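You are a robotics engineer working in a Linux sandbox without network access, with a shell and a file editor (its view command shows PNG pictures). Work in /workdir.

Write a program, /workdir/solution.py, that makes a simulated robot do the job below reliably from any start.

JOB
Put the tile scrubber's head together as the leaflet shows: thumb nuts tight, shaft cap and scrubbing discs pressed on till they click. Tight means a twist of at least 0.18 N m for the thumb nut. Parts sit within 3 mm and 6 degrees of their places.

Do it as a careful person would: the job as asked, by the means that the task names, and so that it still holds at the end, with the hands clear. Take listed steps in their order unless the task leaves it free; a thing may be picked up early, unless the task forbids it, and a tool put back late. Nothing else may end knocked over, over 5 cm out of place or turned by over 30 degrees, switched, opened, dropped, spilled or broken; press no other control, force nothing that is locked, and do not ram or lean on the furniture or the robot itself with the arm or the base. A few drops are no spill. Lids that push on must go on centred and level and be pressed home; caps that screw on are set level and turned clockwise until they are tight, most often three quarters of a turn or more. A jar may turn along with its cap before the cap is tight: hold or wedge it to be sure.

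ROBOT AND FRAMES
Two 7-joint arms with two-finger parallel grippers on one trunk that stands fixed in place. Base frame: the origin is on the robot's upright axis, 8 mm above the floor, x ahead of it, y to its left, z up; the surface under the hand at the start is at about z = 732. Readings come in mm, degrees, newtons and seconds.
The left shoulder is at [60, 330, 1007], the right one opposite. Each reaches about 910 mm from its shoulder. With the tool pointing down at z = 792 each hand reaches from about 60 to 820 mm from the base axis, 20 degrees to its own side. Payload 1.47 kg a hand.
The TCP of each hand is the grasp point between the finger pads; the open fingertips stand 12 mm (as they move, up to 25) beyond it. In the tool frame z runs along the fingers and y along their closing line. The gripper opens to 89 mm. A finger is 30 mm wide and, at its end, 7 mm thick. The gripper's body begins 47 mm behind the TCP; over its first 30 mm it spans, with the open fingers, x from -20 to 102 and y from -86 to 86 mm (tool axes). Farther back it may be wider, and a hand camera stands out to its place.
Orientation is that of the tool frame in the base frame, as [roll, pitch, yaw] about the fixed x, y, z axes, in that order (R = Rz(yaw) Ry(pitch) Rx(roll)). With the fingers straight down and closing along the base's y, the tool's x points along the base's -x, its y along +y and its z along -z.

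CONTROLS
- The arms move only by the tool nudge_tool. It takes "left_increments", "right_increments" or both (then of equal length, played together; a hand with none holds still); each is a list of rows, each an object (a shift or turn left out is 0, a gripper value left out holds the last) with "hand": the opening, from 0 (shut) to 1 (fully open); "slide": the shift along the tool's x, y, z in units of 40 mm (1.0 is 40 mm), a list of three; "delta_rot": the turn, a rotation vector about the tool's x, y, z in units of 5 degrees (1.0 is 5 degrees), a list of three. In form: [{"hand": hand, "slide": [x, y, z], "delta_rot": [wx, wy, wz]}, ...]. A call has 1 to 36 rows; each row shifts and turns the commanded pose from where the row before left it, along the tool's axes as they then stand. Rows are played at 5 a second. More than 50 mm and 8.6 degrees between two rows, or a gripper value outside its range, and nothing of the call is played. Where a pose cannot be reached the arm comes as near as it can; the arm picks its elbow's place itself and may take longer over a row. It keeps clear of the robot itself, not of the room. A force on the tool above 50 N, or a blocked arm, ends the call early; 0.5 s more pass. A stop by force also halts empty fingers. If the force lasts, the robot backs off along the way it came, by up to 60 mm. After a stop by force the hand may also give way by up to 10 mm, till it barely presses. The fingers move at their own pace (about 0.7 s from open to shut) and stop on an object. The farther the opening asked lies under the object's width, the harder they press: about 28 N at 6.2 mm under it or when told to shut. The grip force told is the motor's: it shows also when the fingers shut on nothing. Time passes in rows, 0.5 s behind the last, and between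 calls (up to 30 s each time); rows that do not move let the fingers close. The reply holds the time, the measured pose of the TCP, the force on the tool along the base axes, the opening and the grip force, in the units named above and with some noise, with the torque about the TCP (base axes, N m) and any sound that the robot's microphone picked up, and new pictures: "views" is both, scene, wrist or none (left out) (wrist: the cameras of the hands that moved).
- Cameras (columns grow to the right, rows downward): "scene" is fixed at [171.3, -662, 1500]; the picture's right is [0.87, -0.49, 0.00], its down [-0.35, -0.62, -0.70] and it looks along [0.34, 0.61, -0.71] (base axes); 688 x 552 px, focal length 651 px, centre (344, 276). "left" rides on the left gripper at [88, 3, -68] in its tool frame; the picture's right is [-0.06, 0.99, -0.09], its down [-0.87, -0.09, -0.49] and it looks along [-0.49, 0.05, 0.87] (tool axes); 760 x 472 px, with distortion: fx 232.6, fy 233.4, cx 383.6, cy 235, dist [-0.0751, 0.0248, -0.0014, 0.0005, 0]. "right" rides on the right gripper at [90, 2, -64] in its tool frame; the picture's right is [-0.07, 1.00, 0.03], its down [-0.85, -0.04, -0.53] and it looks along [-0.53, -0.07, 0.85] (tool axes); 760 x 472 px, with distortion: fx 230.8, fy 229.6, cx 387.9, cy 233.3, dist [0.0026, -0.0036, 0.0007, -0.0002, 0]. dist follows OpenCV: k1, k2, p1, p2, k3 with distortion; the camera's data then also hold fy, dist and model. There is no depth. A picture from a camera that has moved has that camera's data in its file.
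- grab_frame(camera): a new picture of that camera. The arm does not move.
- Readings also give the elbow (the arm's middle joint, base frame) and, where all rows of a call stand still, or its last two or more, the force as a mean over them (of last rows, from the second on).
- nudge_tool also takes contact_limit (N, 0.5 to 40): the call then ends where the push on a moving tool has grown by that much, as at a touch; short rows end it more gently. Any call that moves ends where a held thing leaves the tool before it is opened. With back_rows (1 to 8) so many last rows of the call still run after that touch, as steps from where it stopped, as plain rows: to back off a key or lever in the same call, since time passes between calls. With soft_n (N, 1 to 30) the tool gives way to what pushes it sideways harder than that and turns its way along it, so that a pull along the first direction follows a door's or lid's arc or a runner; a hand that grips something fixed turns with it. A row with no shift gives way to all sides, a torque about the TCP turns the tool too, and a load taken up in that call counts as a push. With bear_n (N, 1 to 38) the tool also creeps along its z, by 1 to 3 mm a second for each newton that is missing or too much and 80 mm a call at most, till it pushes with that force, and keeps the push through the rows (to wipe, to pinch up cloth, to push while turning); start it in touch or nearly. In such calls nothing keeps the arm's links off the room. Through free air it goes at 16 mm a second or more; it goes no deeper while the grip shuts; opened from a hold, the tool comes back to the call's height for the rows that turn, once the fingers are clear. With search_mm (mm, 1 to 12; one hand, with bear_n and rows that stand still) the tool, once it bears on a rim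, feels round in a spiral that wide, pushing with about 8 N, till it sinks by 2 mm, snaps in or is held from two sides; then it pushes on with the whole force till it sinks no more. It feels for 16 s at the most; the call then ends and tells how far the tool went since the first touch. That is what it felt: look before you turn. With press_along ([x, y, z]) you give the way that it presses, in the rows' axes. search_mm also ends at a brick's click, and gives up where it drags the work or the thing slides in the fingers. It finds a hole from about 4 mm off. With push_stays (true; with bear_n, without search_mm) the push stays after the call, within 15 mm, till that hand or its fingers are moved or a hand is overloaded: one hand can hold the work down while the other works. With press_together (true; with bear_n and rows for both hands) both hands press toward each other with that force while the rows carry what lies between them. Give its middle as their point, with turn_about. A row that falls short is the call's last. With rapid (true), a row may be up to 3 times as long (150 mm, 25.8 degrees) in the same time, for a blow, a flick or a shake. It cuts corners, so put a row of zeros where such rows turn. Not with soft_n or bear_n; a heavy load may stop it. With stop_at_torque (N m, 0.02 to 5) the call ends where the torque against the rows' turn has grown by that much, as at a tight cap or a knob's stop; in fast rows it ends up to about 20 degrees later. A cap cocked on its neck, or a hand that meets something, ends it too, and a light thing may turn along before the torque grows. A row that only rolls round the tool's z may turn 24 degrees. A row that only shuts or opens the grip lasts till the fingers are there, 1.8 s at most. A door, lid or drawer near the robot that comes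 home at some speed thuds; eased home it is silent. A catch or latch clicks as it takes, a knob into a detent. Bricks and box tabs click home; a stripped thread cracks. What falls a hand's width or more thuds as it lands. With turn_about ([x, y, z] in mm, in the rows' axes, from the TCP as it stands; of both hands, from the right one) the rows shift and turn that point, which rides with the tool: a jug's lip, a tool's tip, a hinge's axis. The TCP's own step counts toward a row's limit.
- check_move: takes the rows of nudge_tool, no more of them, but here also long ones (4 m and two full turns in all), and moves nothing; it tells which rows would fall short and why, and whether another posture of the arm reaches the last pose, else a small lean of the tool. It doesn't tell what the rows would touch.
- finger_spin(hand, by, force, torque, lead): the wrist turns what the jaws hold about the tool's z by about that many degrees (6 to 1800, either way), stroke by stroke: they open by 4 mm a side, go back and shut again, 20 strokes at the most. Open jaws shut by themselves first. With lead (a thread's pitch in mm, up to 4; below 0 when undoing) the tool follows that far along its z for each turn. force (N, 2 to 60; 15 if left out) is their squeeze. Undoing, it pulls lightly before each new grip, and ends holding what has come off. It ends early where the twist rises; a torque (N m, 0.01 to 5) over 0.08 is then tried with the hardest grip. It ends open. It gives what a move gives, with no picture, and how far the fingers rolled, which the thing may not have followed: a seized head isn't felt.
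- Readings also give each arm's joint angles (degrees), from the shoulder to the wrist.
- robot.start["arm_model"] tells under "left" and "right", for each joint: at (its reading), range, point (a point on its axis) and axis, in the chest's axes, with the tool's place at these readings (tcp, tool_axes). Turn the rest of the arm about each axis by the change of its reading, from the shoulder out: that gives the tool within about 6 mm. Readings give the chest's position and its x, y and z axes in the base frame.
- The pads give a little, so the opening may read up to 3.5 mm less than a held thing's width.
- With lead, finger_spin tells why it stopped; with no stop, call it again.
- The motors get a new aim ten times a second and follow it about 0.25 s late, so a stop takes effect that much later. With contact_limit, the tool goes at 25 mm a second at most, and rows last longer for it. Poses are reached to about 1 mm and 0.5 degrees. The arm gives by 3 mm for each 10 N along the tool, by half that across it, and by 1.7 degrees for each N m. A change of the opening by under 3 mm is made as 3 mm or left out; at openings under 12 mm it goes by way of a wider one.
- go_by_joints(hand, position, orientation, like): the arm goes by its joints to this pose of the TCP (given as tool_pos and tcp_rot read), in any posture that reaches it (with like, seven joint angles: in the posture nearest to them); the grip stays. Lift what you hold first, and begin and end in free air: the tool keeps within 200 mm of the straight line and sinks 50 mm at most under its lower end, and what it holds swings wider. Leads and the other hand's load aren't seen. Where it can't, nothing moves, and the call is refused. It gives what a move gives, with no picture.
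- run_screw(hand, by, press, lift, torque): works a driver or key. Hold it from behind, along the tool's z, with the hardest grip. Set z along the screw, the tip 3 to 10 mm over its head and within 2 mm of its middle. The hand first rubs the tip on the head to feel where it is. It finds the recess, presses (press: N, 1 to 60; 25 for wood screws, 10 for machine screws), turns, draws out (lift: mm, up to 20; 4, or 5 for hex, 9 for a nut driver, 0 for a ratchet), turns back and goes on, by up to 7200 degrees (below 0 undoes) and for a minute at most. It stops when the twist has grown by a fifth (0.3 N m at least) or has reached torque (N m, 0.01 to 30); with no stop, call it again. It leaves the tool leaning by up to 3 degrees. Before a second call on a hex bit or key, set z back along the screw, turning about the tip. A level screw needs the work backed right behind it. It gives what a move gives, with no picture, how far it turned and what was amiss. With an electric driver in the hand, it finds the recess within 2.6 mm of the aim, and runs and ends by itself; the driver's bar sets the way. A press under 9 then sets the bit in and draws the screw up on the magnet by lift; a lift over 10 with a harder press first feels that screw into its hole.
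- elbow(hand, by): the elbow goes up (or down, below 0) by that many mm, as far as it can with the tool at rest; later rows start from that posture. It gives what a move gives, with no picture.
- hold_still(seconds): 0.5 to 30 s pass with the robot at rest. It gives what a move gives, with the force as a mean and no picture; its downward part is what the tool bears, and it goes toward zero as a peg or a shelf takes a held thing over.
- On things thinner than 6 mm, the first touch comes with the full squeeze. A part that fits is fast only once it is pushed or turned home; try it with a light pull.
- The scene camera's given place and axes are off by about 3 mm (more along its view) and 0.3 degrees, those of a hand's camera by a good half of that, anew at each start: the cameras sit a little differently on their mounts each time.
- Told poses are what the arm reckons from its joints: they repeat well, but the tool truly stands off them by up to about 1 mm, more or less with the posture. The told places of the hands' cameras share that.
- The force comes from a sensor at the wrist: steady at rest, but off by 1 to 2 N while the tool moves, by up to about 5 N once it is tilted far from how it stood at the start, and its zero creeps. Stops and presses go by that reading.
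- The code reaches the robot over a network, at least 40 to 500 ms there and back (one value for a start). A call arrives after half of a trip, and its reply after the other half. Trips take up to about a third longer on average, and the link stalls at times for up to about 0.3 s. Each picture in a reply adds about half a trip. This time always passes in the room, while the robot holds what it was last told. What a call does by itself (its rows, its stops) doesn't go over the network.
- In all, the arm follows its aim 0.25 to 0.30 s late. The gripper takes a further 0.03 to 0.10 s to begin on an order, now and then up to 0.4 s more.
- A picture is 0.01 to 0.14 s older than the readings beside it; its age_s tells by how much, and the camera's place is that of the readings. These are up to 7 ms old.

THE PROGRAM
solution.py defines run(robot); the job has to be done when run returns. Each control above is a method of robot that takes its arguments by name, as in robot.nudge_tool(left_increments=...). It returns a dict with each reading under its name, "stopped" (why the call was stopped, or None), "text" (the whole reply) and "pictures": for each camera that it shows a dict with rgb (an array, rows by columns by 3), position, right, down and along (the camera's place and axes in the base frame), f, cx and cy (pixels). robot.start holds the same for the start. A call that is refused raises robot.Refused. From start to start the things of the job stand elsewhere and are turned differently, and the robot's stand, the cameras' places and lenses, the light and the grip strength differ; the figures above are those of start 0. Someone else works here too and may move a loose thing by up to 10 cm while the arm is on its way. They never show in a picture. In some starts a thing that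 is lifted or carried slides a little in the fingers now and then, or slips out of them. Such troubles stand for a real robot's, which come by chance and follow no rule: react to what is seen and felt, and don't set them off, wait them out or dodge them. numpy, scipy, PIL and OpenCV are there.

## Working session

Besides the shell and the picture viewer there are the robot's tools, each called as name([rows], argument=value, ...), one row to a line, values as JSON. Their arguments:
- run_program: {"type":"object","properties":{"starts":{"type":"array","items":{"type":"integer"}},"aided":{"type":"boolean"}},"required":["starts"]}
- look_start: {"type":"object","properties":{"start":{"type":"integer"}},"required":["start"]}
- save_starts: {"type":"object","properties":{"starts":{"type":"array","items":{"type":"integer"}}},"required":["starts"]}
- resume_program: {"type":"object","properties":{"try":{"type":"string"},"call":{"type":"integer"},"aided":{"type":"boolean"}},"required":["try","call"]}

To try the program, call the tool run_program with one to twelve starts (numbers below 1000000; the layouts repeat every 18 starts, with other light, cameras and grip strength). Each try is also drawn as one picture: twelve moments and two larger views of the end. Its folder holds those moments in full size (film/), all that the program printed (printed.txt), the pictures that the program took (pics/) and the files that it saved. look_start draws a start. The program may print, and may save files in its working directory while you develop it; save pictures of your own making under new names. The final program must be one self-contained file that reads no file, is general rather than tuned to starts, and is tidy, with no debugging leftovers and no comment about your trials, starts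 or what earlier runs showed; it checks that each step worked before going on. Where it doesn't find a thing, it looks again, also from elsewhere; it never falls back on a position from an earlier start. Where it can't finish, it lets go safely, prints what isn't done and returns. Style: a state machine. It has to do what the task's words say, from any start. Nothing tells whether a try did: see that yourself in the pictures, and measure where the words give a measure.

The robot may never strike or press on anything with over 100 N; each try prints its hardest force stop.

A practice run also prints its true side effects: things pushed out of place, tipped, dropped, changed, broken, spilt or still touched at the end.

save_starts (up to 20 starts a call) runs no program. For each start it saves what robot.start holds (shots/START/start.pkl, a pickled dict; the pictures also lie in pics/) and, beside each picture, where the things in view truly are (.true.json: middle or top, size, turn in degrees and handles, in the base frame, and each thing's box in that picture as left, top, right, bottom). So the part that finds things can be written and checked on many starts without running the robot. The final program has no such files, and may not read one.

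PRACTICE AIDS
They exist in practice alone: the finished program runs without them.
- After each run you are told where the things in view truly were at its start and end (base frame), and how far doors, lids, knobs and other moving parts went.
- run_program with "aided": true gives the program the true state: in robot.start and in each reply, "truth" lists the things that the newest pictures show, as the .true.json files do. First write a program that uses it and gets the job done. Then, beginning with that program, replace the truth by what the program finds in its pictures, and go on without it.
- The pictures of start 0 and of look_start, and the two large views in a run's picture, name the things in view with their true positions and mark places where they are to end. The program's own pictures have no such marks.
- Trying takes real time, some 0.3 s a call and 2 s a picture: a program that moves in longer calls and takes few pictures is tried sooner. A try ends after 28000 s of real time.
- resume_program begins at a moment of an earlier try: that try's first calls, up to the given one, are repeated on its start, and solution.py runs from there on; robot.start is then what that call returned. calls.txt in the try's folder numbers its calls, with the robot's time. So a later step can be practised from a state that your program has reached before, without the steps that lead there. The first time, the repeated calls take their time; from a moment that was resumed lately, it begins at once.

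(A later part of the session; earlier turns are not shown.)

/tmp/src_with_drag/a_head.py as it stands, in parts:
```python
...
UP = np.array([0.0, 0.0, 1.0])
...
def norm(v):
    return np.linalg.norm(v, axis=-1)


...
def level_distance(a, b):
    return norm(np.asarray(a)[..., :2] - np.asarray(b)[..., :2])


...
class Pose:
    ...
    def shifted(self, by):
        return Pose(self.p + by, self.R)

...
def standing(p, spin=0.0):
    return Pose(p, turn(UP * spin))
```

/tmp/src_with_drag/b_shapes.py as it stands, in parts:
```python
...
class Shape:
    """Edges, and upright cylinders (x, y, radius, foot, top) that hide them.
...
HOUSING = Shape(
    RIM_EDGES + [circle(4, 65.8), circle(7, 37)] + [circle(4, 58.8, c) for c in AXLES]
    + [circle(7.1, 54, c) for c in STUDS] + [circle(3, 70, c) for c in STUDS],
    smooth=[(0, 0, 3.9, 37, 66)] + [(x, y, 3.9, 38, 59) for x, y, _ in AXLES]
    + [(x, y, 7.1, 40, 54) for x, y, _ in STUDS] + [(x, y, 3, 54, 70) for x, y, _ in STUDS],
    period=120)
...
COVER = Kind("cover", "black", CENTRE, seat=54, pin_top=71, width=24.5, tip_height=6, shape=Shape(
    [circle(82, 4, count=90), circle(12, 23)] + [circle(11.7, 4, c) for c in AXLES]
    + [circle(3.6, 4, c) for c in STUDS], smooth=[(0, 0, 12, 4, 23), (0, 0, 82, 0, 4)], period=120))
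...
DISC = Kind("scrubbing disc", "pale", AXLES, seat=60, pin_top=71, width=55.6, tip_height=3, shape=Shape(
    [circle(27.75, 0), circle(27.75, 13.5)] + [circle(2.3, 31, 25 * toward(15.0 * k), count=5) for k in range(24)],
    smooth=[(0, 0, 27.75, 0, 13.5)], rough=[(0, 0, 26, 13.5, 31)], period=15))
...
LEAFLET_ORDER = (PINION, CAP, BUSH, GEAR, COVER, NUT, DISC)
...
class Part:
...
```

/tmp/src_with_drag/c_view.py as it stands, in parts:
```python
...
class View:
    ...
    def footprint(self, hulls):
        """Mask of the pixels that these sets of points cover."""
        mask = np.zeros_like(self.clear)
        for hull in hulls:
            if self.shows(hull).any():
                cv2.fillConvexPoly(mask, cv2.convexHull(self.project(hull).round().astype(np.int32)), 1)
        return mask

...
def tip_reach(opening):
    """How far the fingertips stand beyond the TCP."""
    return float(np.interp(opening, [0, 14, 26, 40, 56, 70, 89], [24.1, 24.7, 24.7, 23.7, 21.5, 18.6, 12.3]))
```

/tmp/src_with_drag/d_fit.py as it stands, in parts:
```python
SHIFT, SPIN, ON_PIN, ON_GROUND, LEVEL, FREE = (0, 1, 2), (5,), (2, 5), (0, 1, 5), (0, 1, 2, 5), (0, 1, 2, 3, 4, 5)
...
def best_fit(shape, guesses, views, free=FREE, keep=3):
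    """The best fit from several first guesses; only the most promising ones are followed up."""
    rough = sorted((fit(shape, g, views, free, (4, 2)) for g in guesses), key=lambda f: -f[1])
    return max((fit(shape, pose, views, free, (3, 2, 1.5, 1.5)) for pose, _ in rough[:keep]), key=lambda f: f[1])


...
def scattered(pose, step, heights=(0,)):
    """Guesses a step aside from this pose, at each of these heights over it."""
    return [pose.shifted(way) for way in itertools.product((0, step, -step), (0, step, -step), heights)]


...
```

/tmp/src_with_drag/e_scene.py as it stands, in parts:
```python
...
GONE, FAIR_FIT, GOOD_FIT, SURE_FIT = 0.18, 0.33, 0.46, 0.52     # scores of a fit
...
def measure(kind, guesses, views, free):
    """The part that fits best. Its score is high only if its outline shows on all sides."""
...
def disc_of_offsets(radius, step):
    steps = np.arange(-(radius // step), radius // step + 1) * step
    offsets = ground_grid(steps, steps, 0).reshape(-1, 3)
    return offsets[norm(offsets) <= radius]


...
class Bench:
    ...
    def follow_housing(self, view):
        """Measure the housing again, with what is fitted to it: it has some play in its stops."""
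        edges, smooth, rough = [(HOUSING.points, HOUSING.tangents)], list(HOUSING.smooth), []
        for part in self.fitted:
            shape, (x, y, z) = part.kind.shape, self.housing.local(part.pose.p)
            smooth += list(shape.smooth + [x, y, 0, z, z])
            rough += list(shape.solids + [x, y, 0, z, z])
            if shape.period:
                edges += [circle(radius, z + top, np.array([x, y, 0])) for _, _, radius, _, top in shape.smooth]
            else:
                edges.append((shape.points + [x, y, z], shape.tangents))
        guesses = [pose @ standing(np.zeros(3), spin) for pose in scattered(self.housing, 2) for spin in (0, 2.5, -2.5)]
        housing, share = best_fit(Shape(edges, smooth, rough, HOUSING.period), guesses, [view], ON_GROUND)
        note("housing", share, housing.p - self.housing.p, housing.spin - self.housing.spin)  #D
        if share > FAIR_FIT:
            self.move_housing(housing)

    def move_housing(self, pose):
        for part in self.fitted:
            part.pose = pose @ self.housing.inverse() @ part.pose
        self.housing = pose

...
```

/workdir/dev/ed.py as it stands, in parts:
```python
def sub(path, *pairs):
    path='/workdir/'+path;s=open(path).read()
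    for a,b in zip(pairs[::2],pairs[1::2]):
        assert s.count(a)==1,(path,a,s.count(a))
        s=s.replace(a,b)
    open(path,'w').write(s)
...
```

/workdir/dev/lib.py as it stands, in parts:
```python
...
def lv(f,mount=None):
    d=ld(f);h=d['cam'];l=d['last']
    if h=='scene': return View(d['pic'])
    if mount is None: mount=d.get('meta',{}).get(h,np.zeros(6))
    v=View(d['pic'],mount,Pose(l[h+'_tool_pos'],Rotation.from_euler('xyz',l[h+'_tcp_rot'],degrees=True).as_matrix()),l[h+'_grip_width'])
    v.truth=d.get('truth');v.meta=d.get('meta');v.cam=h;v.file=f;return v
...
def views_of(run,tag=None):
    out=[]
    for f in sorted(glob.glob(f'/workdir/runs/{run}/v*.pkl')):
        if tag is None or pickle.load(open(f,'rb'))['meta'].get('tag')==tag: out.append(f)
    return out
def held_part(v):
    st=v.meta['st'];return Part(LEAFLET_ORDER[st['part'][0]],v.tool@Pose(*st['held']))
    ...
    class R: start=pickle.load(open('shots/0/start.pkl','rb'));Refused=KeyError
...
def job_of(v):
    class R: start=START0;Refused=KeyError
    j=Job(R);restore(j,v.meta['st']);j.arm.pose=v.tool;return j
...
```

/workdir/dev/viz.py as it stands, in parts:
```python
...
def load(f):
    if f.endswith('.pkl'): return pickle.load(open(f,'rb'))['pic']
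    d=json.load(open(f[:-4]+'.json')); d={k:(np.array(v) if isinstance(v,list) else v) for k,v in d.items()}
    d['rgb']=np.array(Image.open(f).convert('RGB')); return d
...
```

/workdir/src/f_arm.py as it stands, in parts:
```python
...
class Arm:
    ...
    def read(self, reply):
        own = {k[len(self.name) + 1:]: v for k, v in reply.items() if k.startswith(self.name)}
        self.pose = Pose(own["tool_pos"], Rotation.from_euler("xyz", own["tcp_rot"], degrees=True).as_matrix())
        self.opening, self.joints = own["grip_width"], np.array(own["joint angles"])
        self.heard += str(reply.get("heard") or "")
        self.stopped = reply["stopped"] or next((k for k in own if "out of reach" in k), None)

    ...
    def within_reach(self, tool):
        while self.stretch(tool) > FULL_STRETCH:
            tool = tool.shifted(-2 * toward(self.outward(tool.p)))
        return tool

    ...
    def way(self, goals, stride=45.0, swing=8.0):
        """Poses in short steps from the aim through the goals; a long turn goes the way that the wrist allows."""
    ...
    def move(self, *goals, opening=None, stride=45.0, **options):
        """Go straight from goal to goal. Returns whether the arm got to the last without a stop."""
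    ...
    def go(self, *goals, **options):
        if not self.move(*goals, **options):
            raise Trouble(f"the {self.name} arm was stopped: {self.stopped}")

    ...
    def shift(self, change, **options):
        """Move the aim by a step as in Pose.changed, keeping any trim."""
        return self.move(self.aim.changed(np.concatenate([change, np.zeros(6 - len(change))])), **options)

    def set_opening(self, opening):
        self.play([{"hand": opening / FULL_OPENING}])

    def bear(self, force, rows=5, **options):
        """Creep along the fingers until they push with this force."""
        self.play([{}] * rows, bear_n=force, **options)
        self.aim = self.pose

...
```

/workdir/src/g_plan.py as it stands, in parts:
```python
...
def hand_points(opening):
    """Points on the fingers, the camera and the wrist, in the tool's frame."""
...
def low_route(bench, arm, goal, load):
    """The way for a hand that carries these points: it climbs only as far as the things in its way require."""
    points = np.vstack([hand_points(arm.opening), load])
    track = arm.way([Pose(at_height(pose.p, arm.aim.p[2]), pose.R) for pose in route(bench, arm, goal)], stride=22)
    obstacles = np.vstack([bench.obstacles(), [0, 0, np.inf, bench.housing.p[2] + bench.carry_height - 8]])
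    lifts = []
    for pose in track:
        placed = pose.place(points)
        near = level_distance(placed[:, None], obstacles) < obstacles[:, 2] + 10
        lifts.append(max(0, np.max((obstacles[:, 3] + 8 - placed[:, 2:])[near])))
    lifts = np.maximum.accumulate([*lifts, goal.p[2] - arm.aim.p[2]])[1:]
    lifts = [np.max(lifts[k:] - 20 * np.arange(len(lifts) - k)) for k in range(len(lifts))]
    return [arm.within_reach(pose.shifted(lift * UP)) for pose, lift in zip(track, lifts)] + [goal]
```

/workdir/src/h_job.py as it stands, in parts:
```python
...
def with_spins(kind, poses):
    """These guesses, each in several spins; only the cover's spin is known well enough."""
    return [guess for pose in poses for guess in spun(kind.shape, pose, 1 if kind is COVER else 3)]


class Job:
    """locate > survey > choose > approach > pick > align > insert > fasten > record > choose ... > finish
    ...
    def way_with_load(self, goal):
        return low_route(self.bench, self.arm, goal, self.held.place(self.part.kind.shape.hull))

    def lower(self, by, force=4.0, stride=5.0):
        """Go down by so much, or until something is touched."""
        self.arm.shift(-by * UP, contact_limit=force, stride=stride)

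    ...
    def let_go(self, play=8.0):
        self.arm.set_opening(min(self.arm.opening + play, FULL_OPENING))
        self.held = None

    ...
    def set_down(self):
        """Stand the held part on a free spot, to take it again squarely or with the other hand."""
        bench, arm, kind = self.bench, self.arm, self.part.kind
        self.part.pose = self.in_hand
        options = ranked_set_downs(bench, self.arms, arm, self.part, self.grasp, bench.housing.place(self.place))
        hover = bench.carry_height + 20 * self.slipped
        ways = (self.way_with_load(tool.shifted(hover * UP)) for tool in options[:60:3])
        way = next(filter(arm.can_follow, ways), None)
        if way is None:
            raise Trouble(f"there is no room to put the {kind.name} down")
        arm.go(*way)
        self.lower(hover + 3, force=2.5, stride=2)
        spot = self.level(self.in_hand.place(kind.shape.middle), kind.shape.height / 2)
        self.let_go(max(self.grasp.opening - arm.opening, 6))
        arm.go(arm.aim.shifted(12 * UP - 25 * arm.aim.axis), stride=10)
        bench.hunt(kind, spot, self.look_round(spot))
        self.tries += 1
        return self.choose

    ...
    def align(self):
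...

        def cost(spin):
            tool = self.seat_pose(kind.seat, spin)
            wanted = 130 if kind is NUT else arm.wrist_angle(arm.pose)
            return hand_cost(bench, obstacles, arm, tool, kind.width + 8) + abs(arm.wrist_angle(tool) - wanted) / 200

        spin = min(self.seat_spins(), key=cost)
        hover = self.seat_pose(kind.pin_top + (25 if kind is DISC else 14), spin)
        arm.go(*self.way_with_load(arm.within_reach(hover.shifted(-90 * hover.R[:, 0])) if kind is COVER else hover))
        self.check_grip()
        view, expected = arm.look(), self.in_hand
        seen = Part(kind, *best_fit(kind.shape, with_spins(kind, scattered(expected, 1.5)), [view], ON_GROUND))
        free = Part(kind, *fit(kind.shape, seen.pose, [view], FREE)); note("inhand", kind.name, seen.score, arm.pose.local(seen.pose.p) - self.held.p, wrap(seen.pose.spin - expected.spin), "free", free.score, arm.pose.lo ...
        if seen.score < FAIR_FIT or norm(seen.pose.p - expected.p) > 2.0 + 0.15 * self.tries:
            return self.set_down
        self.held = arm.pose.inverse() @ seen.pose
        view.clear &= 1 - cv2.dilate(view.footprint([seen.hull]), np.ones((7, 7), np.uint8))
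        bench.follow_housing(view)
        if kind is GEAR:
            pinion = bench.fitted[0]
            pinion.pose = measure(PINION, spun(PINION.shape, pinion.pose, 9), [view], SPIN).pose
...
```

View /workdir/m.png

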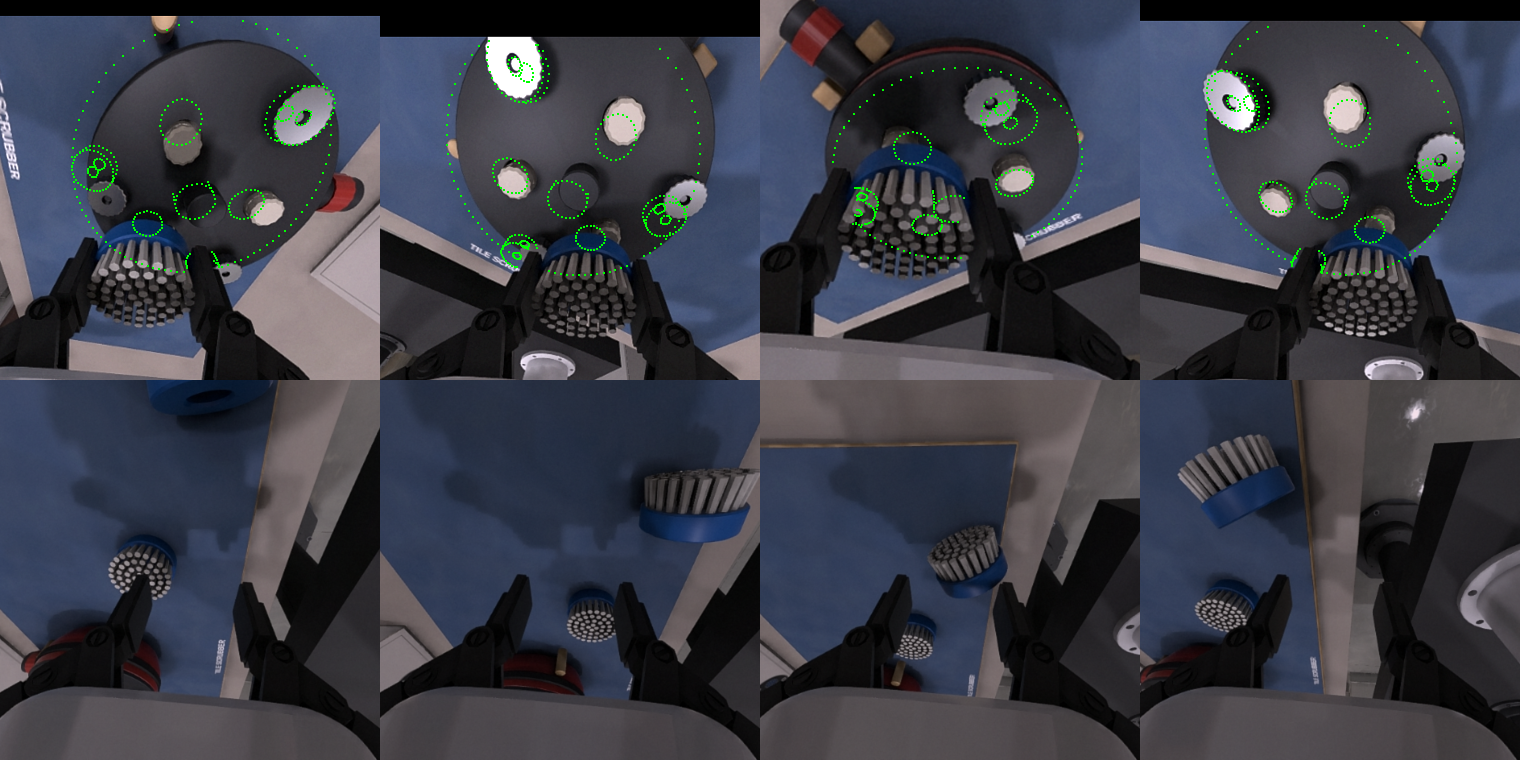

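```bash
cd /workdir && nproc && cat > dev/t3.py <<'P'
import os;os.environ['OMP_NUM_THREADS']='1';os.environ['OPENBLAS_NUM_THREADS']='1'
exec(open('/workdir/dev/lib.py').read())
cv2.setNumThreads(1)
from multiprocessing import Pool
def work(run):
    out=[]
    for f in views_of(run,'align'):
        v=lv(f);q=held_part(v);kind,exp=q.kind,q.pose
        p,s=best_fit(kind.shape,with_spins(kind,scattered(exp,1.5)),[v],ON_GROUND)
        alt=[best_fit(kind.shape,with_spins(kind,[exp.shifted(-d*UP)]),[v],ON_GROUND) for d in (4,8,12,16)]
        m=measure(kind,[p],[v],ON_GROUND).score
        out.append((f,kind.name,s,m,float(norm(p.p-exp.p)),[a[1] for a in alt],[float(level_distance(a[0].p,exp.p)) for a in alt]))
    return out
runs=[os.path.basename(d) for d in sorted(glob.glob('runs/02[025]_start*'))]
with Pool(4) as P: R=sum(P.map(work,runs),[])
pickle.dump(R,open('/tmp/inhand.pkl','wb'))
for k in LEAFLET_ORDER:
    r=[x for x in R if x[1]==k.name]
    print(k.name,len(r),'measure pct',np.percentile([x[3] for x in r],[0,2,5,25,50]))
    for x in r:
        if max(x[5])>x[2]-0.03 or x[2]<0.46 and k is not COVER or x[4]>2: print('   ',x[0][5:],np.round(x[2:5],2),np.round(x[5],2),np.round(x[6],1))
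P
time python3 dev/t3.py
```

```text
2
pinion 36 measure pct [0.34 0.36 0.37 0.44 0.54]
shaft cap 37 measure pct [0.13 0.31 0.44 0.53 0.62]
    dir/runs/020_start103/v0075.pkl [0.31 0.13 1.46] [0.18 0.23 0.26 0.14] [0.4 1.  2.1 1.9]
    dir/runs/022_start116/v0175.pkl [0.63 0.55 0.06] [0.68 0.23 0.32 0.31] [3.6 1.  1.  2.4]
    dir/runs/022_start117/v0126.pkl [0.79 0.72 0.46] [0.77 0.24 0.43 0.2 ] [4.1 1.  0.7 1. ]
    dir/runs/025_start125/v0072.pkl [0.73 0.65 0.35] [0.71 0.27 0.36 0.3 ] [3.5 0.6 1.4 1.3]
    dir/runs/025_start127/v0076.pkl [0.76 0.73 0.15] [0.76 0.26 0.37 0.22] [3.8 1.1 1.  1.8]
bush 110 measure pct [0.4  0.45 0.48 0.6  0.69]
    dir/runs/022_start122/v0130.pkl [0.73 0.73 2.68] [0.19 0.26 0.16 0.14] [0.6 2.3 1.6 1.5]
    dir/runs/022_start122/v0239.pkl [0.84 0.41 3.16] [0.8  0.52 0.18 0.18] [1.1 3.3 1.  1.5]
gear 109 measure pct [0.21 0.29 0.32 0.43 0.49]
    dir/runs/020_start100/v0177.pkl [0.52 0.29 3.45] [0.73 0.36 0.34 0.35] [0.4 1.2 0.6 0.7]
    dir/runs/020_start105/v0167.pkl [0.35 0.22 1.79] [0.66 0.35 0.28 0.33] [0.5 1.3 0.8 0.2]
    dir/runs/020_start106/v0288.pkl [0.66 0.3  0.62] [0.74 0.37 0.37 0.24] [2.9 2.6 0.2 1.1]
    dir/runs/020_start110/v0209.pkl [0.41 0.21 2.08] [0.62 0.71 0.36 0.38] [1.3 2.  0.  0.6]
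    dir/runs/022_start117/v0301.pkl [0.59 0.39 2.79] [0.79 0.33 0.38 0.38] [0.4 1.9 2.  0.6]
    dir/runs/025_start133/v0188.pkl [0.6  0.37 1.13] [0.63 0.31 0.35 0.3 ] [2.2 2.1 0.9 2.1]
cover 40 measure pct [0.1  0.1  0.14 0.43 0.57]
    dir/runs/020_start105/v0298.pkl [0.21 0.1  0.87] [0.65 0.24 0.13 0.13] [0.1 0.1 0.2 0.4]
    dir/runs/022_start119/v0288.pkl [0.2  0.1  1.54] [0.34 0.34 0.2  0.15] [1.  0.8 1.  0.8]
    dir/runs/022_start119/v0315.pkl [0.24 0.14 3.75] [0.67 0.27 0.16 0.16] [0.8 0.2 0.3 0.4]
    dir/runs/022_start122/v0398.pkl [0.27 0.18 3.01] [0.38 0.19 0.16 0.15] [0.6 0.1 0.2 0.4]
    dir/runs/022_start122/v0425.pkl [0.3  0.2  1.65] [0.34 0.2  0.16 0.14] [1.  0.4 0.3 0.5]
thumb nut 101 measure pct [0.35 0.36 0.39 0.48 0.54]
    dir/runs/020_start106/v0452.pkl [0.46 0.4  0.59] [0.6  0.23 0.25 0.14] [3.6 2.4 1.1 1.9]
    dir/runs/022_start112/v0349.pkl [0.51 0.45 0.72] [0.51 0.24 0.24 0.13] [3.4 2.5 0.6 1.7]
    dir/runs/022_start117/v0368.pkl [0.59 0.51 0.62] [0.65 0.25 0.23 0.18] [3.6 2.3 0.9 1. ]
    dir/runs/022_start119/v0384.pkl [0.56 0.36 0.77] [0.61 0.27 0.24 0.17] [3.9 2.4 1.  1.4]
    dir/runs/025_start125/v0276.pkl [0.63 0.56 0.79] [0.66 0.27 0.26 0.17] [3.3 2.4 0.5 2.4]
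    dir/runs/025_start125/v0344.pkl [0.61 0.52 0.24] [0.64 0.25 0.23 0.17] [3.8 2.2 0.7 2. ]
    dir/runs/025_start126/v0299.pkl [0.58 0.53 0.51] [0.64 0.25 0.25 0.11] [3.9 1.8 1.4 1.9]
    dir/runs/025_start127/v0368.pkl [0.56 0.48 0.52] [0.59 0.25 0.23 0.16] [3.9 2.7 0.7 2. ]
    dir/runs/025_start128/v0309.pkl [0.57 0.51 1.52] [0.56 0.25 0.27 0.19] [3.4 3.  0.6 1.6]
    dir/runs/025_start133/v0318.pkl [0.6  0.49 0.31] [0.65 0.27 0.26 0.17] [3.8 2.  0.8 1.6]
scrubbing disc 103 measure pct [0.08 0.19 0.39 0.51 0.56]
    dir/runs/020_start103/v0476.pkl [0.43 0.31 0.36] [0.33 0.21 0.28 0.27] [2.  0.9 1.1 1.7]
    dir/runs/020_start104/v0494.pkl [0.41 0.39 0.44] [0.3  0.28 0.28 0.28] [0.9 1.6 0.8 1.9]
    dir/runs/020_start104/v0517.pkl [0.21 0.08 2.11] [0.49 0.2  0.17 0.25] [0.2 0.6 0.6 1. ]
    dir/runs/020_start109/v0470.pkl [0.3  0.19 3.52] [0.43 0.34 0.28 0.32] [1.3 0.9 0.5 2.2]
    dir/runs/025_start125/v0465.pkl [0.35 0.25 0.92] [0.36 0.34 0.33 0.64] [1.5 1.4 1.8 1.2]
    dir/runs/025_start129/v0373.pkl [0.46 0.4  0.54] [0.33 0.26 0.32 0.32] [2.2 1.4 0.9 1.5]
    dir/runs/025_start130/v0348.pkl [0.29 0.18 3.15] [0.43 0.32 0.28 0.29] [0.8 1.8 0.9 1.5]
real	0m31.232s
user	0m56.194s
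sys	0m1.379s
```

```bash
cd /workdir && python3 - <<'P'
exec(open('dev/ed.py').read())
sub('src/g_plan.py',
'''    """The way for a hand that carries these points: it climbs only as far as the things in its way require."""
    points = np.vstack([hand_points(arm.opening), load])
''','''    """The way for a hand that carries these points.

    It climbs only as far as the things in its way require, with room for the load to slide down to the fingertips.
    """
    points = np.vstack([hand_points(arm.opening), load])
    room = np.clip(tip_reach(arm.opening) - load[:, 2].min() + 3, 8, 30)
''',
'''    obstacles = np.vstack([bench.obstacles(), [0, 0, np.inf, bench.housing.p[2] + bench.carry_height - 8]])
''','''    obstacles = np.vstack([bench.obstacles() + [0, 0, 10, room], [0, 0, np.inf, bench.housing.p[2] + bench.carry_height]])
''',
'''< obstacles[:, 2] + 10
        lifts.append(max(0, np.max((obstacles[:, 3] + 8 - placed[:, 2:])[near])))''','''< obstacles[:, 2]
        lifts.append(max(0, np.max((obstacles[:, 3] - placed[:, 2:])[near])))''')
sub('src/g_plan.py','''    obstacles = np.vstack([bench.obstacles() + [0, 0, 10, room], [0, 0, np.inf, bench.housing.p[2] + bench.carry_height]])
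''','''    ground = [0, 0, np.inf, bench.housing.p[2] + bench.carry_height]
    obstacles = np.vstack([bench.obstacles() + [0, 0, 10, room], ground])
''')
sub('src/f_arm.py','''    def bear(self''','''    def wait(self, seconds):
        self.read(self.robot.hold_still(seconds=seconds))

    def bear(self''')
sub('src/h_job.py','''    def lower(self''','''    def carry(self, way):
        """Follow a way with the load. The last step, which leads down, ends early at a touch."""
        self.arm.go(*way[:-1])
        self.arm.move(way[-1], contact_limit=4, stride=5)

    def measure_in_hand(self, view):
        """The held part as this view shows it; it may have slid down in the fingers."""
        kind, expected = self.part.kind, self.in_hand
        fits = [best_fit(kind.shape, with_spins(kind, scattered(expected, 1.5, [-slide])), [view], ON_GROUND)
                for slide in range(0, 21, 4)]
        return Part(kind, *max(fits, key=lambda f: f[1] - 0.06 * level_distance(f[0].p, expected.p)))

    def lower(self''',
'''        arm.go(*way)
        self.lower(hover + 3, force=2.5, stride=2)
''','''        self.carry(way)
        self.lower(hover + 3, force=2.5, stride=2)
''',
'''        self.let_go(max(self.grasp.opening - arm.opening, 6))
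''','''        self.let_go(4)
        arm.wait(3)     # the fingers serve as chocks till the part has stopped rolling
        arm.set_opening(max(self.grasp.opening, arm.opening + 3))
''',
'''        arm.go(*self.way_with_load(arm.within_reach(hover.shifted(-90 * hover.R[:, 0])) if kind is COVER else hover))
''','''        self.carry(self.way_with_load(arm.within_reach(hover.shifted(-90 * hover.R[:, 0])) if kind is COVER else hover))
''',
'''        seen = Part(kind, *best_fit(kind.shape, with_spins(kind, scattered(expected, 1.5)), [view], ON_GROUND))
''','''        seen = self.measure_in_hand(view)
''')
sub('src/e_scene.py','''        guesses = [pose @ standing(np.zeros(3), spin) for pose in scattered(self.housing, 2) for spin in (0, 2.5, -2.5)]
        housing, share = best_fit(Shape(edges, smooth, rough, HOUSING.period), guesses, [view], ON_GROUND)
        note("housing", share, housing.p - self.housing.p, housing.spin - self.housing.spin)  #D
        if share > FAIR_FIT:
            self.move_housing(housing)
''','''        assembly, to_beat = Shape(edges, smooth, rough, HOUSING.period), FAIR_FIT
        for offsets, spins in ((disc_of_offsets(3, 2), (0, 2.5, -2.5)), (disc_of_offsets(10, 3), range(-6, 7, 3))):
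            guesses = [self.housing @ standing(offset, spin) for offset in offsets for spin in spins]
            housing, share = best_fit(assembly, guesses, [view], ON_GROUND)
            note("housing", share, housing.p - self.housing.p, housing.spin - self.housing.spin)  #D
            if share > to_beat:
                self.move_housing(housing)
            if share > GOOD_FIT:
                break
            to_beat = max(share, FAIR_FIT) + 0.07
''')
P
cat > dev/t3.py <<'P'
import os;os.environ['OMP_NUM_THREADS']='1';os.environ['OPENBLAS_NUM_THREADS']='1'
exec(open('/workdir/dev/lib.py').read())
cv2.setNumThreads(1)
from multiprocessing import Pool
N=[]
def note(*a): N.append(a)
def work(run):
    out=[]
    for f in views_of(run,'align'):
        v=lv(f);j=job_of(v);kind,exp=j.part.kind,j.in_hand;t=time.time()
        seen=j.measure_in_hand(v);t1=time.time()-t
        bad=seen.score<FAIR_FIT or norm(seen.pose.p-exp.p)>2
        N.clear()
        if not bad:
            v.clear &= 1 - cv2.dilate(v.footprint([seen.hull]), np.ones((7, 7), np.uint8))
            j.bench.follow_housing(v)
        out.append((f[14:],kind.name,seen.score,seen.pose.p-exp.p,bad,list(N),t1,time.time()-t))
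    return out
runs=[os.path.basename(d) for d in sorted(glob.glob('runs/02[025]_start*'))]
with Pool(2) as P: R=sum(P.map(work,runs),[])
for x in R:
    if x[4]: print('BAD',x[0],x[1],round(x[2],2),x[3])
print(sum(len(x[5])>1 for x in R),len(R),np.mean([x[6] for x in R]),np.max([x[7] for x in R]))
for x in R:
    if len(x[5])>1 and x[5][1][1]>x[5][0][1]+0.03: print(x[0],x[1],*[(round(n[1],2),n[2][:2],round(n[3],1)) for n in x[5]])
P
time python3 dev/t3.py
```

```text
BAD 020_start100/v0177.pkl gear 0.73 [ 0.4  -0.11 -4.  ]
BAD 020_start103/v0075.pkl shaft cap 0.33 [  1.12  -0.74 -20.  ]
BAD 020_start104/v0517.pkl scrubbing disc 0.49 [ 0.1  -0.18 -4.  ]
BAD 020_start105/v0167.pkl gear 0.66 [ 0.45 -0.1  -4.  ]
BAD 020_start105/v0298.pkl cover 0.65 [-0.06  0.09 -4.  ]
BAD 020_start109/v0470.pkl scrubbing disc 0.43 [ 1.05  0.72 -4.  ]
BAD 020_start110/v0209.pkl gear 0.71 [-1.42 -1.4  -8.  ]
BAD 022_start117/v0301.pkl gear 0.79 [-0.38 -0.08 -4.  ]
BAD 022_start119/v0288.pkl cover 0.37 [-1.31  1.18 -8.  ]
BAD 022_start119/v0315.pkl cover 0.67 [-0.75 -0.25 -4.  ]
BAD 022_start122/v0130.pkl bush 0.73 [-1.92 -1.87  0.  ]
BAD 022_start122/v0239.pkl bush 0.8 [-0.97  0.47 -4.  ]
BAD 022_start122/v0398.pkl cover 0.4 [-0.66 -1.02 -4.  ]
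BAD 022_start122/v0425.pkl cover 0.37 [-0.5  -1.27 -4.  ]
BAD 025_start125/v0465.pkl scrubbing disc 0.63 [  0.66   1.03 -16.  ]
BAD 025_start130/v0348.pkl scrubbing disc 0.43 [-0.14  0.81 -4.  ]
15 536 0.26038915452672473 3.495746612548828
025_start125/v0552.pkl scrubbing disc (0.23, array([ 0.81, -1.04]), np.float64(1.1)) (0.41, array([ 9.22, -4.98]), np.float64(9.5))
025_start125/v0592.pkl scrubbing disc (0.2, array([ 3.56, -1.14]), np.float64(3.1)) (0.62, array([ 8.11, -3.55]), np.float64(7.9))
025_start125/v0694.pkl scrubbing disc (0.15, array([5.69, 2.02]), np.float64(0.0)) (0.7, array([ 8.05, -2.85]), np.float64(7.2))
025_start125/v0730.pkl scrubbing disc (0.26, array([2.33, 0.07]), np.float64(2.7)) (0.65, array([ 6.83, -2.48]), np.float64(7.4))
real	2m46.740s
user	5m18.369s
sys	0m1.306s
```

```bash
cd /workdir && sed -i 's/(disc_of_offsets(10, 3), range(-6, 7, 3))/(disc_of_offsets(10, 3), range(-9, 10, 3))/' src/e_scene.py && cat > dev/t3.py <<'P'
import os;os.environ['OMP_NUM_THREADS']='1';os.environ['OPENBLAS_NUM_THREADS']='1'
exec(open('/workdir/dev/lib.py').read())
cv2.setNumThreads(1)
from multiprocessing import Pool
N=[]
def note(*a): N.append(a)
def work(run):
    out=[]
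    for f in views_of(run,'verify'):
        v=lv(f);j=job_of(v);kind=j.part.kind;t=time.time()
        N.clear()
        j.bench.follow_housing(v)
        out.append((f[14:],kind.name,0,0,0,list(N),0,time.time()-t))
    return out
runs=[os.path.basename(d) for d in sorted(glob.glob('runs/02[025]_start*'))]
with Pool(2) as P: R=sum(P.map(work,runs),[])
print(sum(len(x[5])>1 for x in R),len(R),np.max([x[7] for x in R]))
for x in R:
    if len(x[5])>1 and (x[5][1][1]>x[5][0][1]+0.04 or x[5][1][1]>0.36): print(x[0],x[1],*[(round(n[1],2),n[2][:2],float(round(n[3],1))) for n in x[5]])
P
time python3 dev/t3.py
```

```text
42 285 3.0054335594177246
020_start102/v0243.pkl cover (0.37, array([-0.01, -0.59]), -0.2) (0.37, array([-0.,  0.]), -0.0)
020_start104/v0368.pkl gear (0.39, array([-0.39,  1.09]), 0.5) (0.39, array([-0.  , -0.01]), -0.0)
022_start122/v0171.pkl bush (0.4, array([ 0.42, -0.25]), -0.3) (0.4, array([-0.  , -0.01]), -0.0)
022_start122/v0193.pkl bush (0.45, array([ 0.17, -0.12]), -0.1) (0.46, array([-0.24, -0.03]), -0.1)
022_start122/v0304.pkl gear (0.44, array([0.4 , 0.09]), -0.2) (0.45, array([-0.,  0.]), -0.0)
022_start122/v0361.pkl gear (0.37, array([-0.25, -0.24]), 0.0) (0.37, array([0.01, 0.  ]), -0.0)
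real	1m32.172s
user	2m49.591s
sys	0m0.659s
```

```bash
cd /workdir && python3 dev/stats.py 025 2>&1 | tail -25; sed -n '140,180p' runs/025_start125/log.txt | grep -v " check \| pic " | sed 's/|J.*//; s/nudge_ //; s/contact_limit/cl/' | cut -c1-170
```

```text
gear 36 score pct [0.6  0.61 0.64 0.68 0.7 ] shift [0.44 0.99 1.14]
    0.71 1.9 0.71 [ 1.48 -0.58  0.09] 025_start128 h52.69 s36.2 h36.19 SEATED gear 0.77 0.31 0
cover 12 score pct [0.49 0.5  0.53 0.6  0.61] shift [0.38 0.74 1.15]
    0.62 1.6 0.68 [ 1.45 -0.11  0.56] 025_start133 h54.0 SEATED cover 0.42 0.86 0
    0.48 0.7 0.69 [-0.87  0.3   1.07] 025_start134 h54.1 SEATED cover 0.44 -0.48 0
    0.61 0.3 0.65 [-0.31  0.16  0.33] 025_start135 h70.6 s53.8 h54.0 SEATED cover 0.41 0.03 0
thumb nut 36 score pct [0.55 0.56 0.57 0.58 0.64] shift [0.52 1.16 1.31]
    0.61 0.2 0.69 [-1.07 -0.25  1.6 ] 025_start125 h67.5 s63.71 h63.61 screwed True -0.49
    0.71 0.8 0.76 [-2.58 -0.28  1.56] 025_start127 h70.79 s63.69 h63.69 screwed True 0.11
    0.56 0.5 0.63 [-2.02 -0.12  2.33] 025_start127 h68.5 s63.4 h63.4 screwed True 0.21
scrubbing disc 41 score pct [0.34 0.46 0.5  0.55 0.62] shift [0.53 0.92 1.14]
    0.5 0.6 0.54 [ 0.34 -0.33 -0.44] 025_start124 h61.0 pressed snap 20 1.92 0.72
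    0.35 0.9 0.38 [ 0.6  -0.76 -0.03] 025_start125 TROUBLE something is in the way of the s
    0.74 0.3 0.73 [-0.39 -0.23  0.14] 025_start125 h74.5 s70.5 h70.4 s70.1 h70.0 s69.81 h70.11 TROUBLE the scrubbing disc does not go o
    0.67 0.3 0.75 [-0.2   0.3   0.42] 025_start125 h71.6 s70.7 h71.5 s70.71 h70.2 TROUBLE the scrubbing disc does not go o
    0.65 0.5 0.68 [-0.06  0.48  0.44] 025_start125 h73.4 s62.12 h62.12 TROUBLE the scrubbing disc does not go o
    0.78 0.9 0.81 [-0.75  0.15  0.04] 025_start125 h70.79 s68.78 h69.18 s68.99 h69.29 s60.11 h59.91 pressed snap 20 1.11 -0.09
    0.5 0.9 0.55 [-0.68  0.3   0.12] 025_start127 h61.11 pressed snap 26 1.6 0.2
    0.46 0.5 0.63 [-0.43 -0.08  1.28] 025_start129 h61.21 pressed snap 32 1.49 0.09
    0.29 3.2 0.29 [ 3.03 -0.65  0.12] 025_start130 STATE set_down
    0.5 1.4 0.55 [ 2.3   0.09 -0.6 ] 025_start134 h60.7 pressed snap 20 1.39 0.19
pinion 12 [0.46 0.54 0.58 0.59] [-1.11 -0.92 -0.79 -0.62 -0.31 -0.18 -0.15 -0.05]
bush 36 [0.44 0.48 0.5  0.52] [-1.04 -1.02 -0.99 -0.63  0.66  0.66  1.24  1.35]
gear 36 [0.54 0.55 0.56 0.57] [-1.32 -1.26 -1.23 -1.12  0.5   0.54  0.66  0.75]
cover 12 [0.41 0.42 0.42 0.44] [-1.09 -1.03 -0.72 -0.66 -0.45  0.    0.03  0.86]
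# grasp right (np.float64(0.0), array([0., 0., 0.])) 0.0 14 30 [ 0.   0.  21.7]
88 t175.9 r n=1 P[461.8,-139.1,890.5] R[179.9,-0.1,55.1] F[0.2,0.0,0.3] Tz0.0 w0.0  
89 t178.1 r n=7 P[343.3,88.2,890.7] R[179.8,0.0,-0.1] F[-0.1,-0.2,-0.3] Tz-0.01 w30.0  
# STATE pick
91 t182.9 r n=9 cl=10 P[341.3,88.5,804.8] R[179.8,0.0,0.1] F[0.1,-0.1,0.2] Tz0.0 w30.0  
# close 0.89 [0.56 0.07 0.  ]
# two views [-0.02  0.04  0.  ] free [-0.17  0.04 -0.21]
93 t185.2 r n=5 cl=5 P[342.0,88.2,782.8] R[179.8,0.1,0.1] F[0.2,0.2,0.3] Tz0.0 w30.0  
94 t186.5 r n=1 P[342.0,88.1,782.9] R[179.8,0.0,-0.4] F[0.0,0.2,0.4] Tz0.0 w13.6  
# held [ 0.23 -0.04 32.01]
95 t187.9 r n=2 cl=10 P[341.8,88.0,799.4] R[179.9,0.0,-0.4] F[-0.2,0.1,0.0] Tz-0.01 w5.2  
# TROUBLE the bush is not in the grip as it should be
# STATE recover
# STATE set_down
# set down costs [8.62 8.62 8.62]
97 t189.2 r n=7 P[341.7,88.1,799.1] R[179.8,0.0,-0.4] F[0.2,0.0,0.2] Tz0.0 w0.0 {'stopped': 'stopped in row 1 (right hand): the held thing left the tool; the commanded po
# TROUBLE the right arm was stopped: stopped in row 1 (right hand): the held thing left the tool; the commanded pose is now the measured one
# STATE recover
98 t190.4 r n=1 P[341.7,88.1,799.2] R[179.8,0.0,-0.4] F[0.2,0.2,0.0] Tz0.0 w12.0  
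99 t191.8 r n=3 P[342.3,88.3,891.4] R[179.9,0.0,-0.4] F[-0.4,0.1,0.4] Tz0.0 w12.0  
# STATE retrieve
100 t192.8 r n=1 P[341.6,87.2,930.9] R[179.9,0.0,-0.4] F[0.3,-0.1,0.9] Tz0.0 w12.0  
101 t195.1 go_by_ r  P[349.5,-430.8,1010.6] R[-179.9,0.2,-90.1] F[-0.2,-0.4,0.3] Tz-0.01 w12.0  
102 t198.3 l n=12 P[338.9,-21.9,874.9] R[-179.8,0.0,88.6] F[0.6,0.5,0.4] Tz0.01 w60.0  
104 t200.2 l n=3 P[270.7,39.8,875.4] R[179.9,0.1,88.7] F[0.5,0.4,0.3] Tz0.01 w60.0  
106 t201.8 l n=2 P[343.2,88.0,875.7] R[-179.8,0.1,88.4] F[0.1,0.4,-0.1] Tz0.01 w60.0  
108 t203.5 l n=2 P[411.3,36.8,875.5] R[-179.9,-0.2,88.4] F[0.3,0.2,0.0] Tz0.0 w60.0  
# hunted 0
# FOUND 13 + 2 missing [] odd [('thumb nut', 88, 0.47), ('thumb nut', 69, 0.5)]
# STATE choose
# PART bush [-129.12  221.49   11.  ] 0.0 to [-21.   -36.37   0.  ]
# STATE approach
# grasp costs [5.43 5.43 5.43]
110 t205.5 l n=2 P[411.1,36.6,930.6] R[-180.0,-0.1,88.4] F[-0.2,0.4,0.0] Tz0.0 w60.0  
```

```bash
cd /workdir && for s in 124 131; do echo == $s; grep -E "^# (TROUBLE|PART|FOUND|hunted|inspected|gone|way up|close)" runs/025_start$s/log.txt | cut -c1-170 | grep -B5 -A7 TROUBLE; done
```

```text
== 124
# way up shaft cap 37.3 -0.0 -0.0
# PART shaft cap [43.39 22.52 64.61] 37.3 to [0. 0. 0.]
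# inspected [44.53 24.89 65.76] 36.41 0.11
# way up shaft cap 0.0 44.44 32.89
# hunted 0
# TROUBLE the shaft cap is not where it was seen
# PART shaft cap [-132.04   93.39    6.  ] 0.0 to [0. 0. 0.]
# close 0.67 [ 0.26 -0.15  0.  ]
# PART bush [-127.32  200.19   11.  ] 0.0 to [-21.    36.37   0.  ]
# close 0.69 [ 0.69 -0.88  0.  ]
# PART bush [-90.73 184.07  11.  ] 0.0 to [42. -0.  0.]
# close 0.67 [ 0.2  -0.63  0.  ]
# PART bush [-187.24  228.46    3.5 ] 40.07 to [-21.   -36.37   0.  ]
# inspected [-186.6   228.09    3.47] 39.17 0.45
# gone bush [-186.6   228.09    3.47] 0.15
# TROUBLE something has been moved
# hunted 10 (0.21, 0, array([-225.,  -87.,   -1.])) (0.19, 0, array([-184.,  210.,   -1.])) (0.17, 0, array([-249.,  168.,   -1.])) (0.16, 0, array([-230., -104.,   -1.])
# FOUND 11 + 4 missing [] odd [('scrubbing disc', 19, 0.66), ('bush', 102, 0.65)]
# PART bush [-196.77  206.83   -2.99] 102.18 to [-21.   -36.37   0.  ]
# inspected [-196.67  206.78   -3.  ] 102.51 0.68
# close 0.47 [ 0.28 -0.52  0.  ]
# hunted 0
# PART bush [-129.95  158.02   11.  ] 0.0 to [-21.   -36.37   0.  ]
== 131
# close 0.44 [ 1.27 -0.    0.  ]
# PART thumb nut [ 202.78 -216.99    4.59] 27.14 to [ 32.   -55.43   0.  ]
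# way up thumb nut 33.33 21.37 16.45
# inspected [ 202.56 -211.77    2.32] 33.33 0.34
# close 0.14 [-2.26  2.24  0.  ]
# TROUBLE the thumb nut has moved
# PART thumb nut [ 202.56 -211.77    2.32] 33.33 to [ 32.   -55.43   0.  ]
# inspected [ 203.7  -217.84    0.85] 63.68 0.27
# hunted 15 (0.32, 38, array([202.,   9.,  -1.])) (0.3, 64, array([ 203., -208.,    1.])) (0.3, 0, array([120., -16.,   8.])) (0.24, 0, array([204.,  13.,  -4.]))
# TROUBLE the thumb nut is not where it was seen
# way up thumb nut 58.5 43.53 14.38
# FOUND 4 + 11 missing [] odd [('thumb nut', 59, 0.47)]
# PART thumb nut [-182.67  193.72    1.95] 58.5 to [ 32.   -55.43   0.  ]
# way up thumb nut 62.95 74.43 -8.2
# inspected [-183.24  194.15    0.88] 62.95 0.47
# close 0.57 [-1.18 -0.08  0.  ]
# way up thumb nut 0.0 96.73 -15.64
```

```bash
cd /workdir && cat dev/xstop.py dev/xdrop.py; ls runs/025_start125/s045[3-5]*; cat > dev/xsag.py <<'P'

_pick=Job.pick
SAG=[2]
def pick(self):
    nxt=_pick(self)
    if SAG[0] and self.part.kind is DISC and nxt==self.align:
        SAG[0]-=1;arm=self.arm
        arm.shift(-15.5*UP,stride=4);arm.set_opening(62);arm.shift((15.5 if SAG[0] else 21)*UP,stride=4);arm.set_opening(0)
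        note('SAGGED',arm.opening)
    return nxt
Job.pick=pick
P
EXTRA=dev/xsag.py dev/mk runs/025_start125/s0454_choose.pkl
```

```text
_record=Job.record
def record(self):
    _record(self);return self.finish
Job.record=record
_approach=Job.approach
def approach(self):
    if not hasattr(self,'once'): self.once=self.may_drag=True
    return _approach(self)
Job.approach=approach
# dev: let each part fall once, near or over the housing; nuts are only set on their studs
_align=Job.align
NUT.seat=64.0
def _drop(self):
    arm,b=self.arm,self.bench
    if not hasattr(self,'rng'):
        self.rng=np.random.default_rng(int(abs(sum(self.robot.start['left_tool_pos']))*10));self.first=self.rng.choice(FIRST);self.dropped=set()
    k=len(b.fitted)
    if k<self.first or k in self.dropped or len(self.dropped)>=MAXDROPS: return _align(self)
    self.dropped.add(k);kind=self.part.kind
    way=self.way_with_load(self.seat_pose(kind.pin_top+(25 if kind is DISC else 14),self.in_hand.spin))
    ok=[i for i,p in enumerate(way) if level_distance(p.p,b.housing.p)<100+kind.shape.radius and i>1]
    i=self.rng.choice(ok[:-2] or ok)
    rows=rows_through(arm.way(way[:i+1]));j=max(0,len(rows)-3)
    rows[j]['hand']=(arm.opening+3.5)/89
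    for f in range(0,len(rows),36): arm.play(rows[f:f+36])
    arm.aim=arm.pose;arm.shift(12*UP);arm.set_opening(0)
    note('DROP',k,kind.name,b.housing.local(arm.pose.p))
    raise Trouble('test drop '+kind.name)
_drop.__name__='align'
Job.align=_drop
def screw(self):
    if self.held: self.let_go()
    return self.record
Job.screw=screw
_record=Job.record
def record(self):
    nxt=_record(self)
    return self.finish if len(self.dropped)>=MAXDROPS else nxt
Job.record=record
FIRST=(0,1,3,5,7);MAXDROPS=6
runs/025_start125/s0454_approach.pkl
runs/025_start125/s0454_choose.pkl
runs/025_start125/s0454_record.pkl
1761 solution.py
```

resume_program(try="025_start125", call=454)

```text
start 125: the program ran to its end; ended at 1437 s after 130 calls; force stops 1, the hardest at 70 N; side effects: none; picture: runs/026_start125/film.png
truly, at the start (base frame, mm): brass pinion middle [607.0, 41.0, 762.0], turned 27.0 degrees; gear cover middle [527.0, -409.0, 762.0], turned -47.0 degrees; bronze bush middle [478.0, 54.0, 762.0], turned 174.0 degrees; nylon gear middle [486.0, -5.0, 768.0], turned 103.0 degrees; bronze bush middle [489.0, 138.0, 762.0], turned -177.0 degrees; nylon gear middle [309.0, -383.0, 768.0], turned -145.0 degrees; bronze bush middle [343.0, 88.0, 762.0], turned 55.0 degrees; nylon gear middle [380.0, 211.0, 768.0], turned 26.0 degrees; shaft cap middle [313.0, -104.0, 757.0], turned 154.0 degrees; thumb nut middle [289.0, 169.0, 751.0], turned -150.0 degrees; scrubbing disc middle [318.0, -157.0, 766.0], turned 126.0 degrees; thumb nut middle [338.0, 37.0, 759.0], turned -118.0 degrees; scrubbing disc middle [519.0, 234.0, 766.0], turned 91.0 degrees; thumb nut middle [441.0, 268.0, 751.0], turned 3.0 degrees; scrubbing disc middle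 [296.0, -521.0, 766.0], turned -47.0 degrees; scrubber housing middle [491.0, -137.0, 786.0], turned -92.0 degrees
truly, at the end (base frame, mm): gear cover middle [465.0, -137.0, 816.0], turned 28.0 degrees; nylon gear middle [444.0, -100.0, 805.0], turned 4.0 degrees; thumb nut middle [400.0, -136.0, 817.0], turned 98.0 degrees; scrubbing disc middle [506.0, -138.0, 826.0], turned 116.0 degrees; thumb nut middle [495.0, -194.0, 817.0], turned -15.0 degrees; scrubbing disc middle [444.0, -100.0, 826.0], turned 51.0 degrees; thumb nut middle [498.0, -83.0, 817.0], turned 14.0 degrees; scrubbing disc middle [442.0, -173.0, 826.0], turned 133.0 degrees; scrubber housing middle [491.0, -138.0, 786.0], turned -92.0 degrees; tile scrubber board middle [450.0, -136.0, 761.0], turned -92.0 degrees
```

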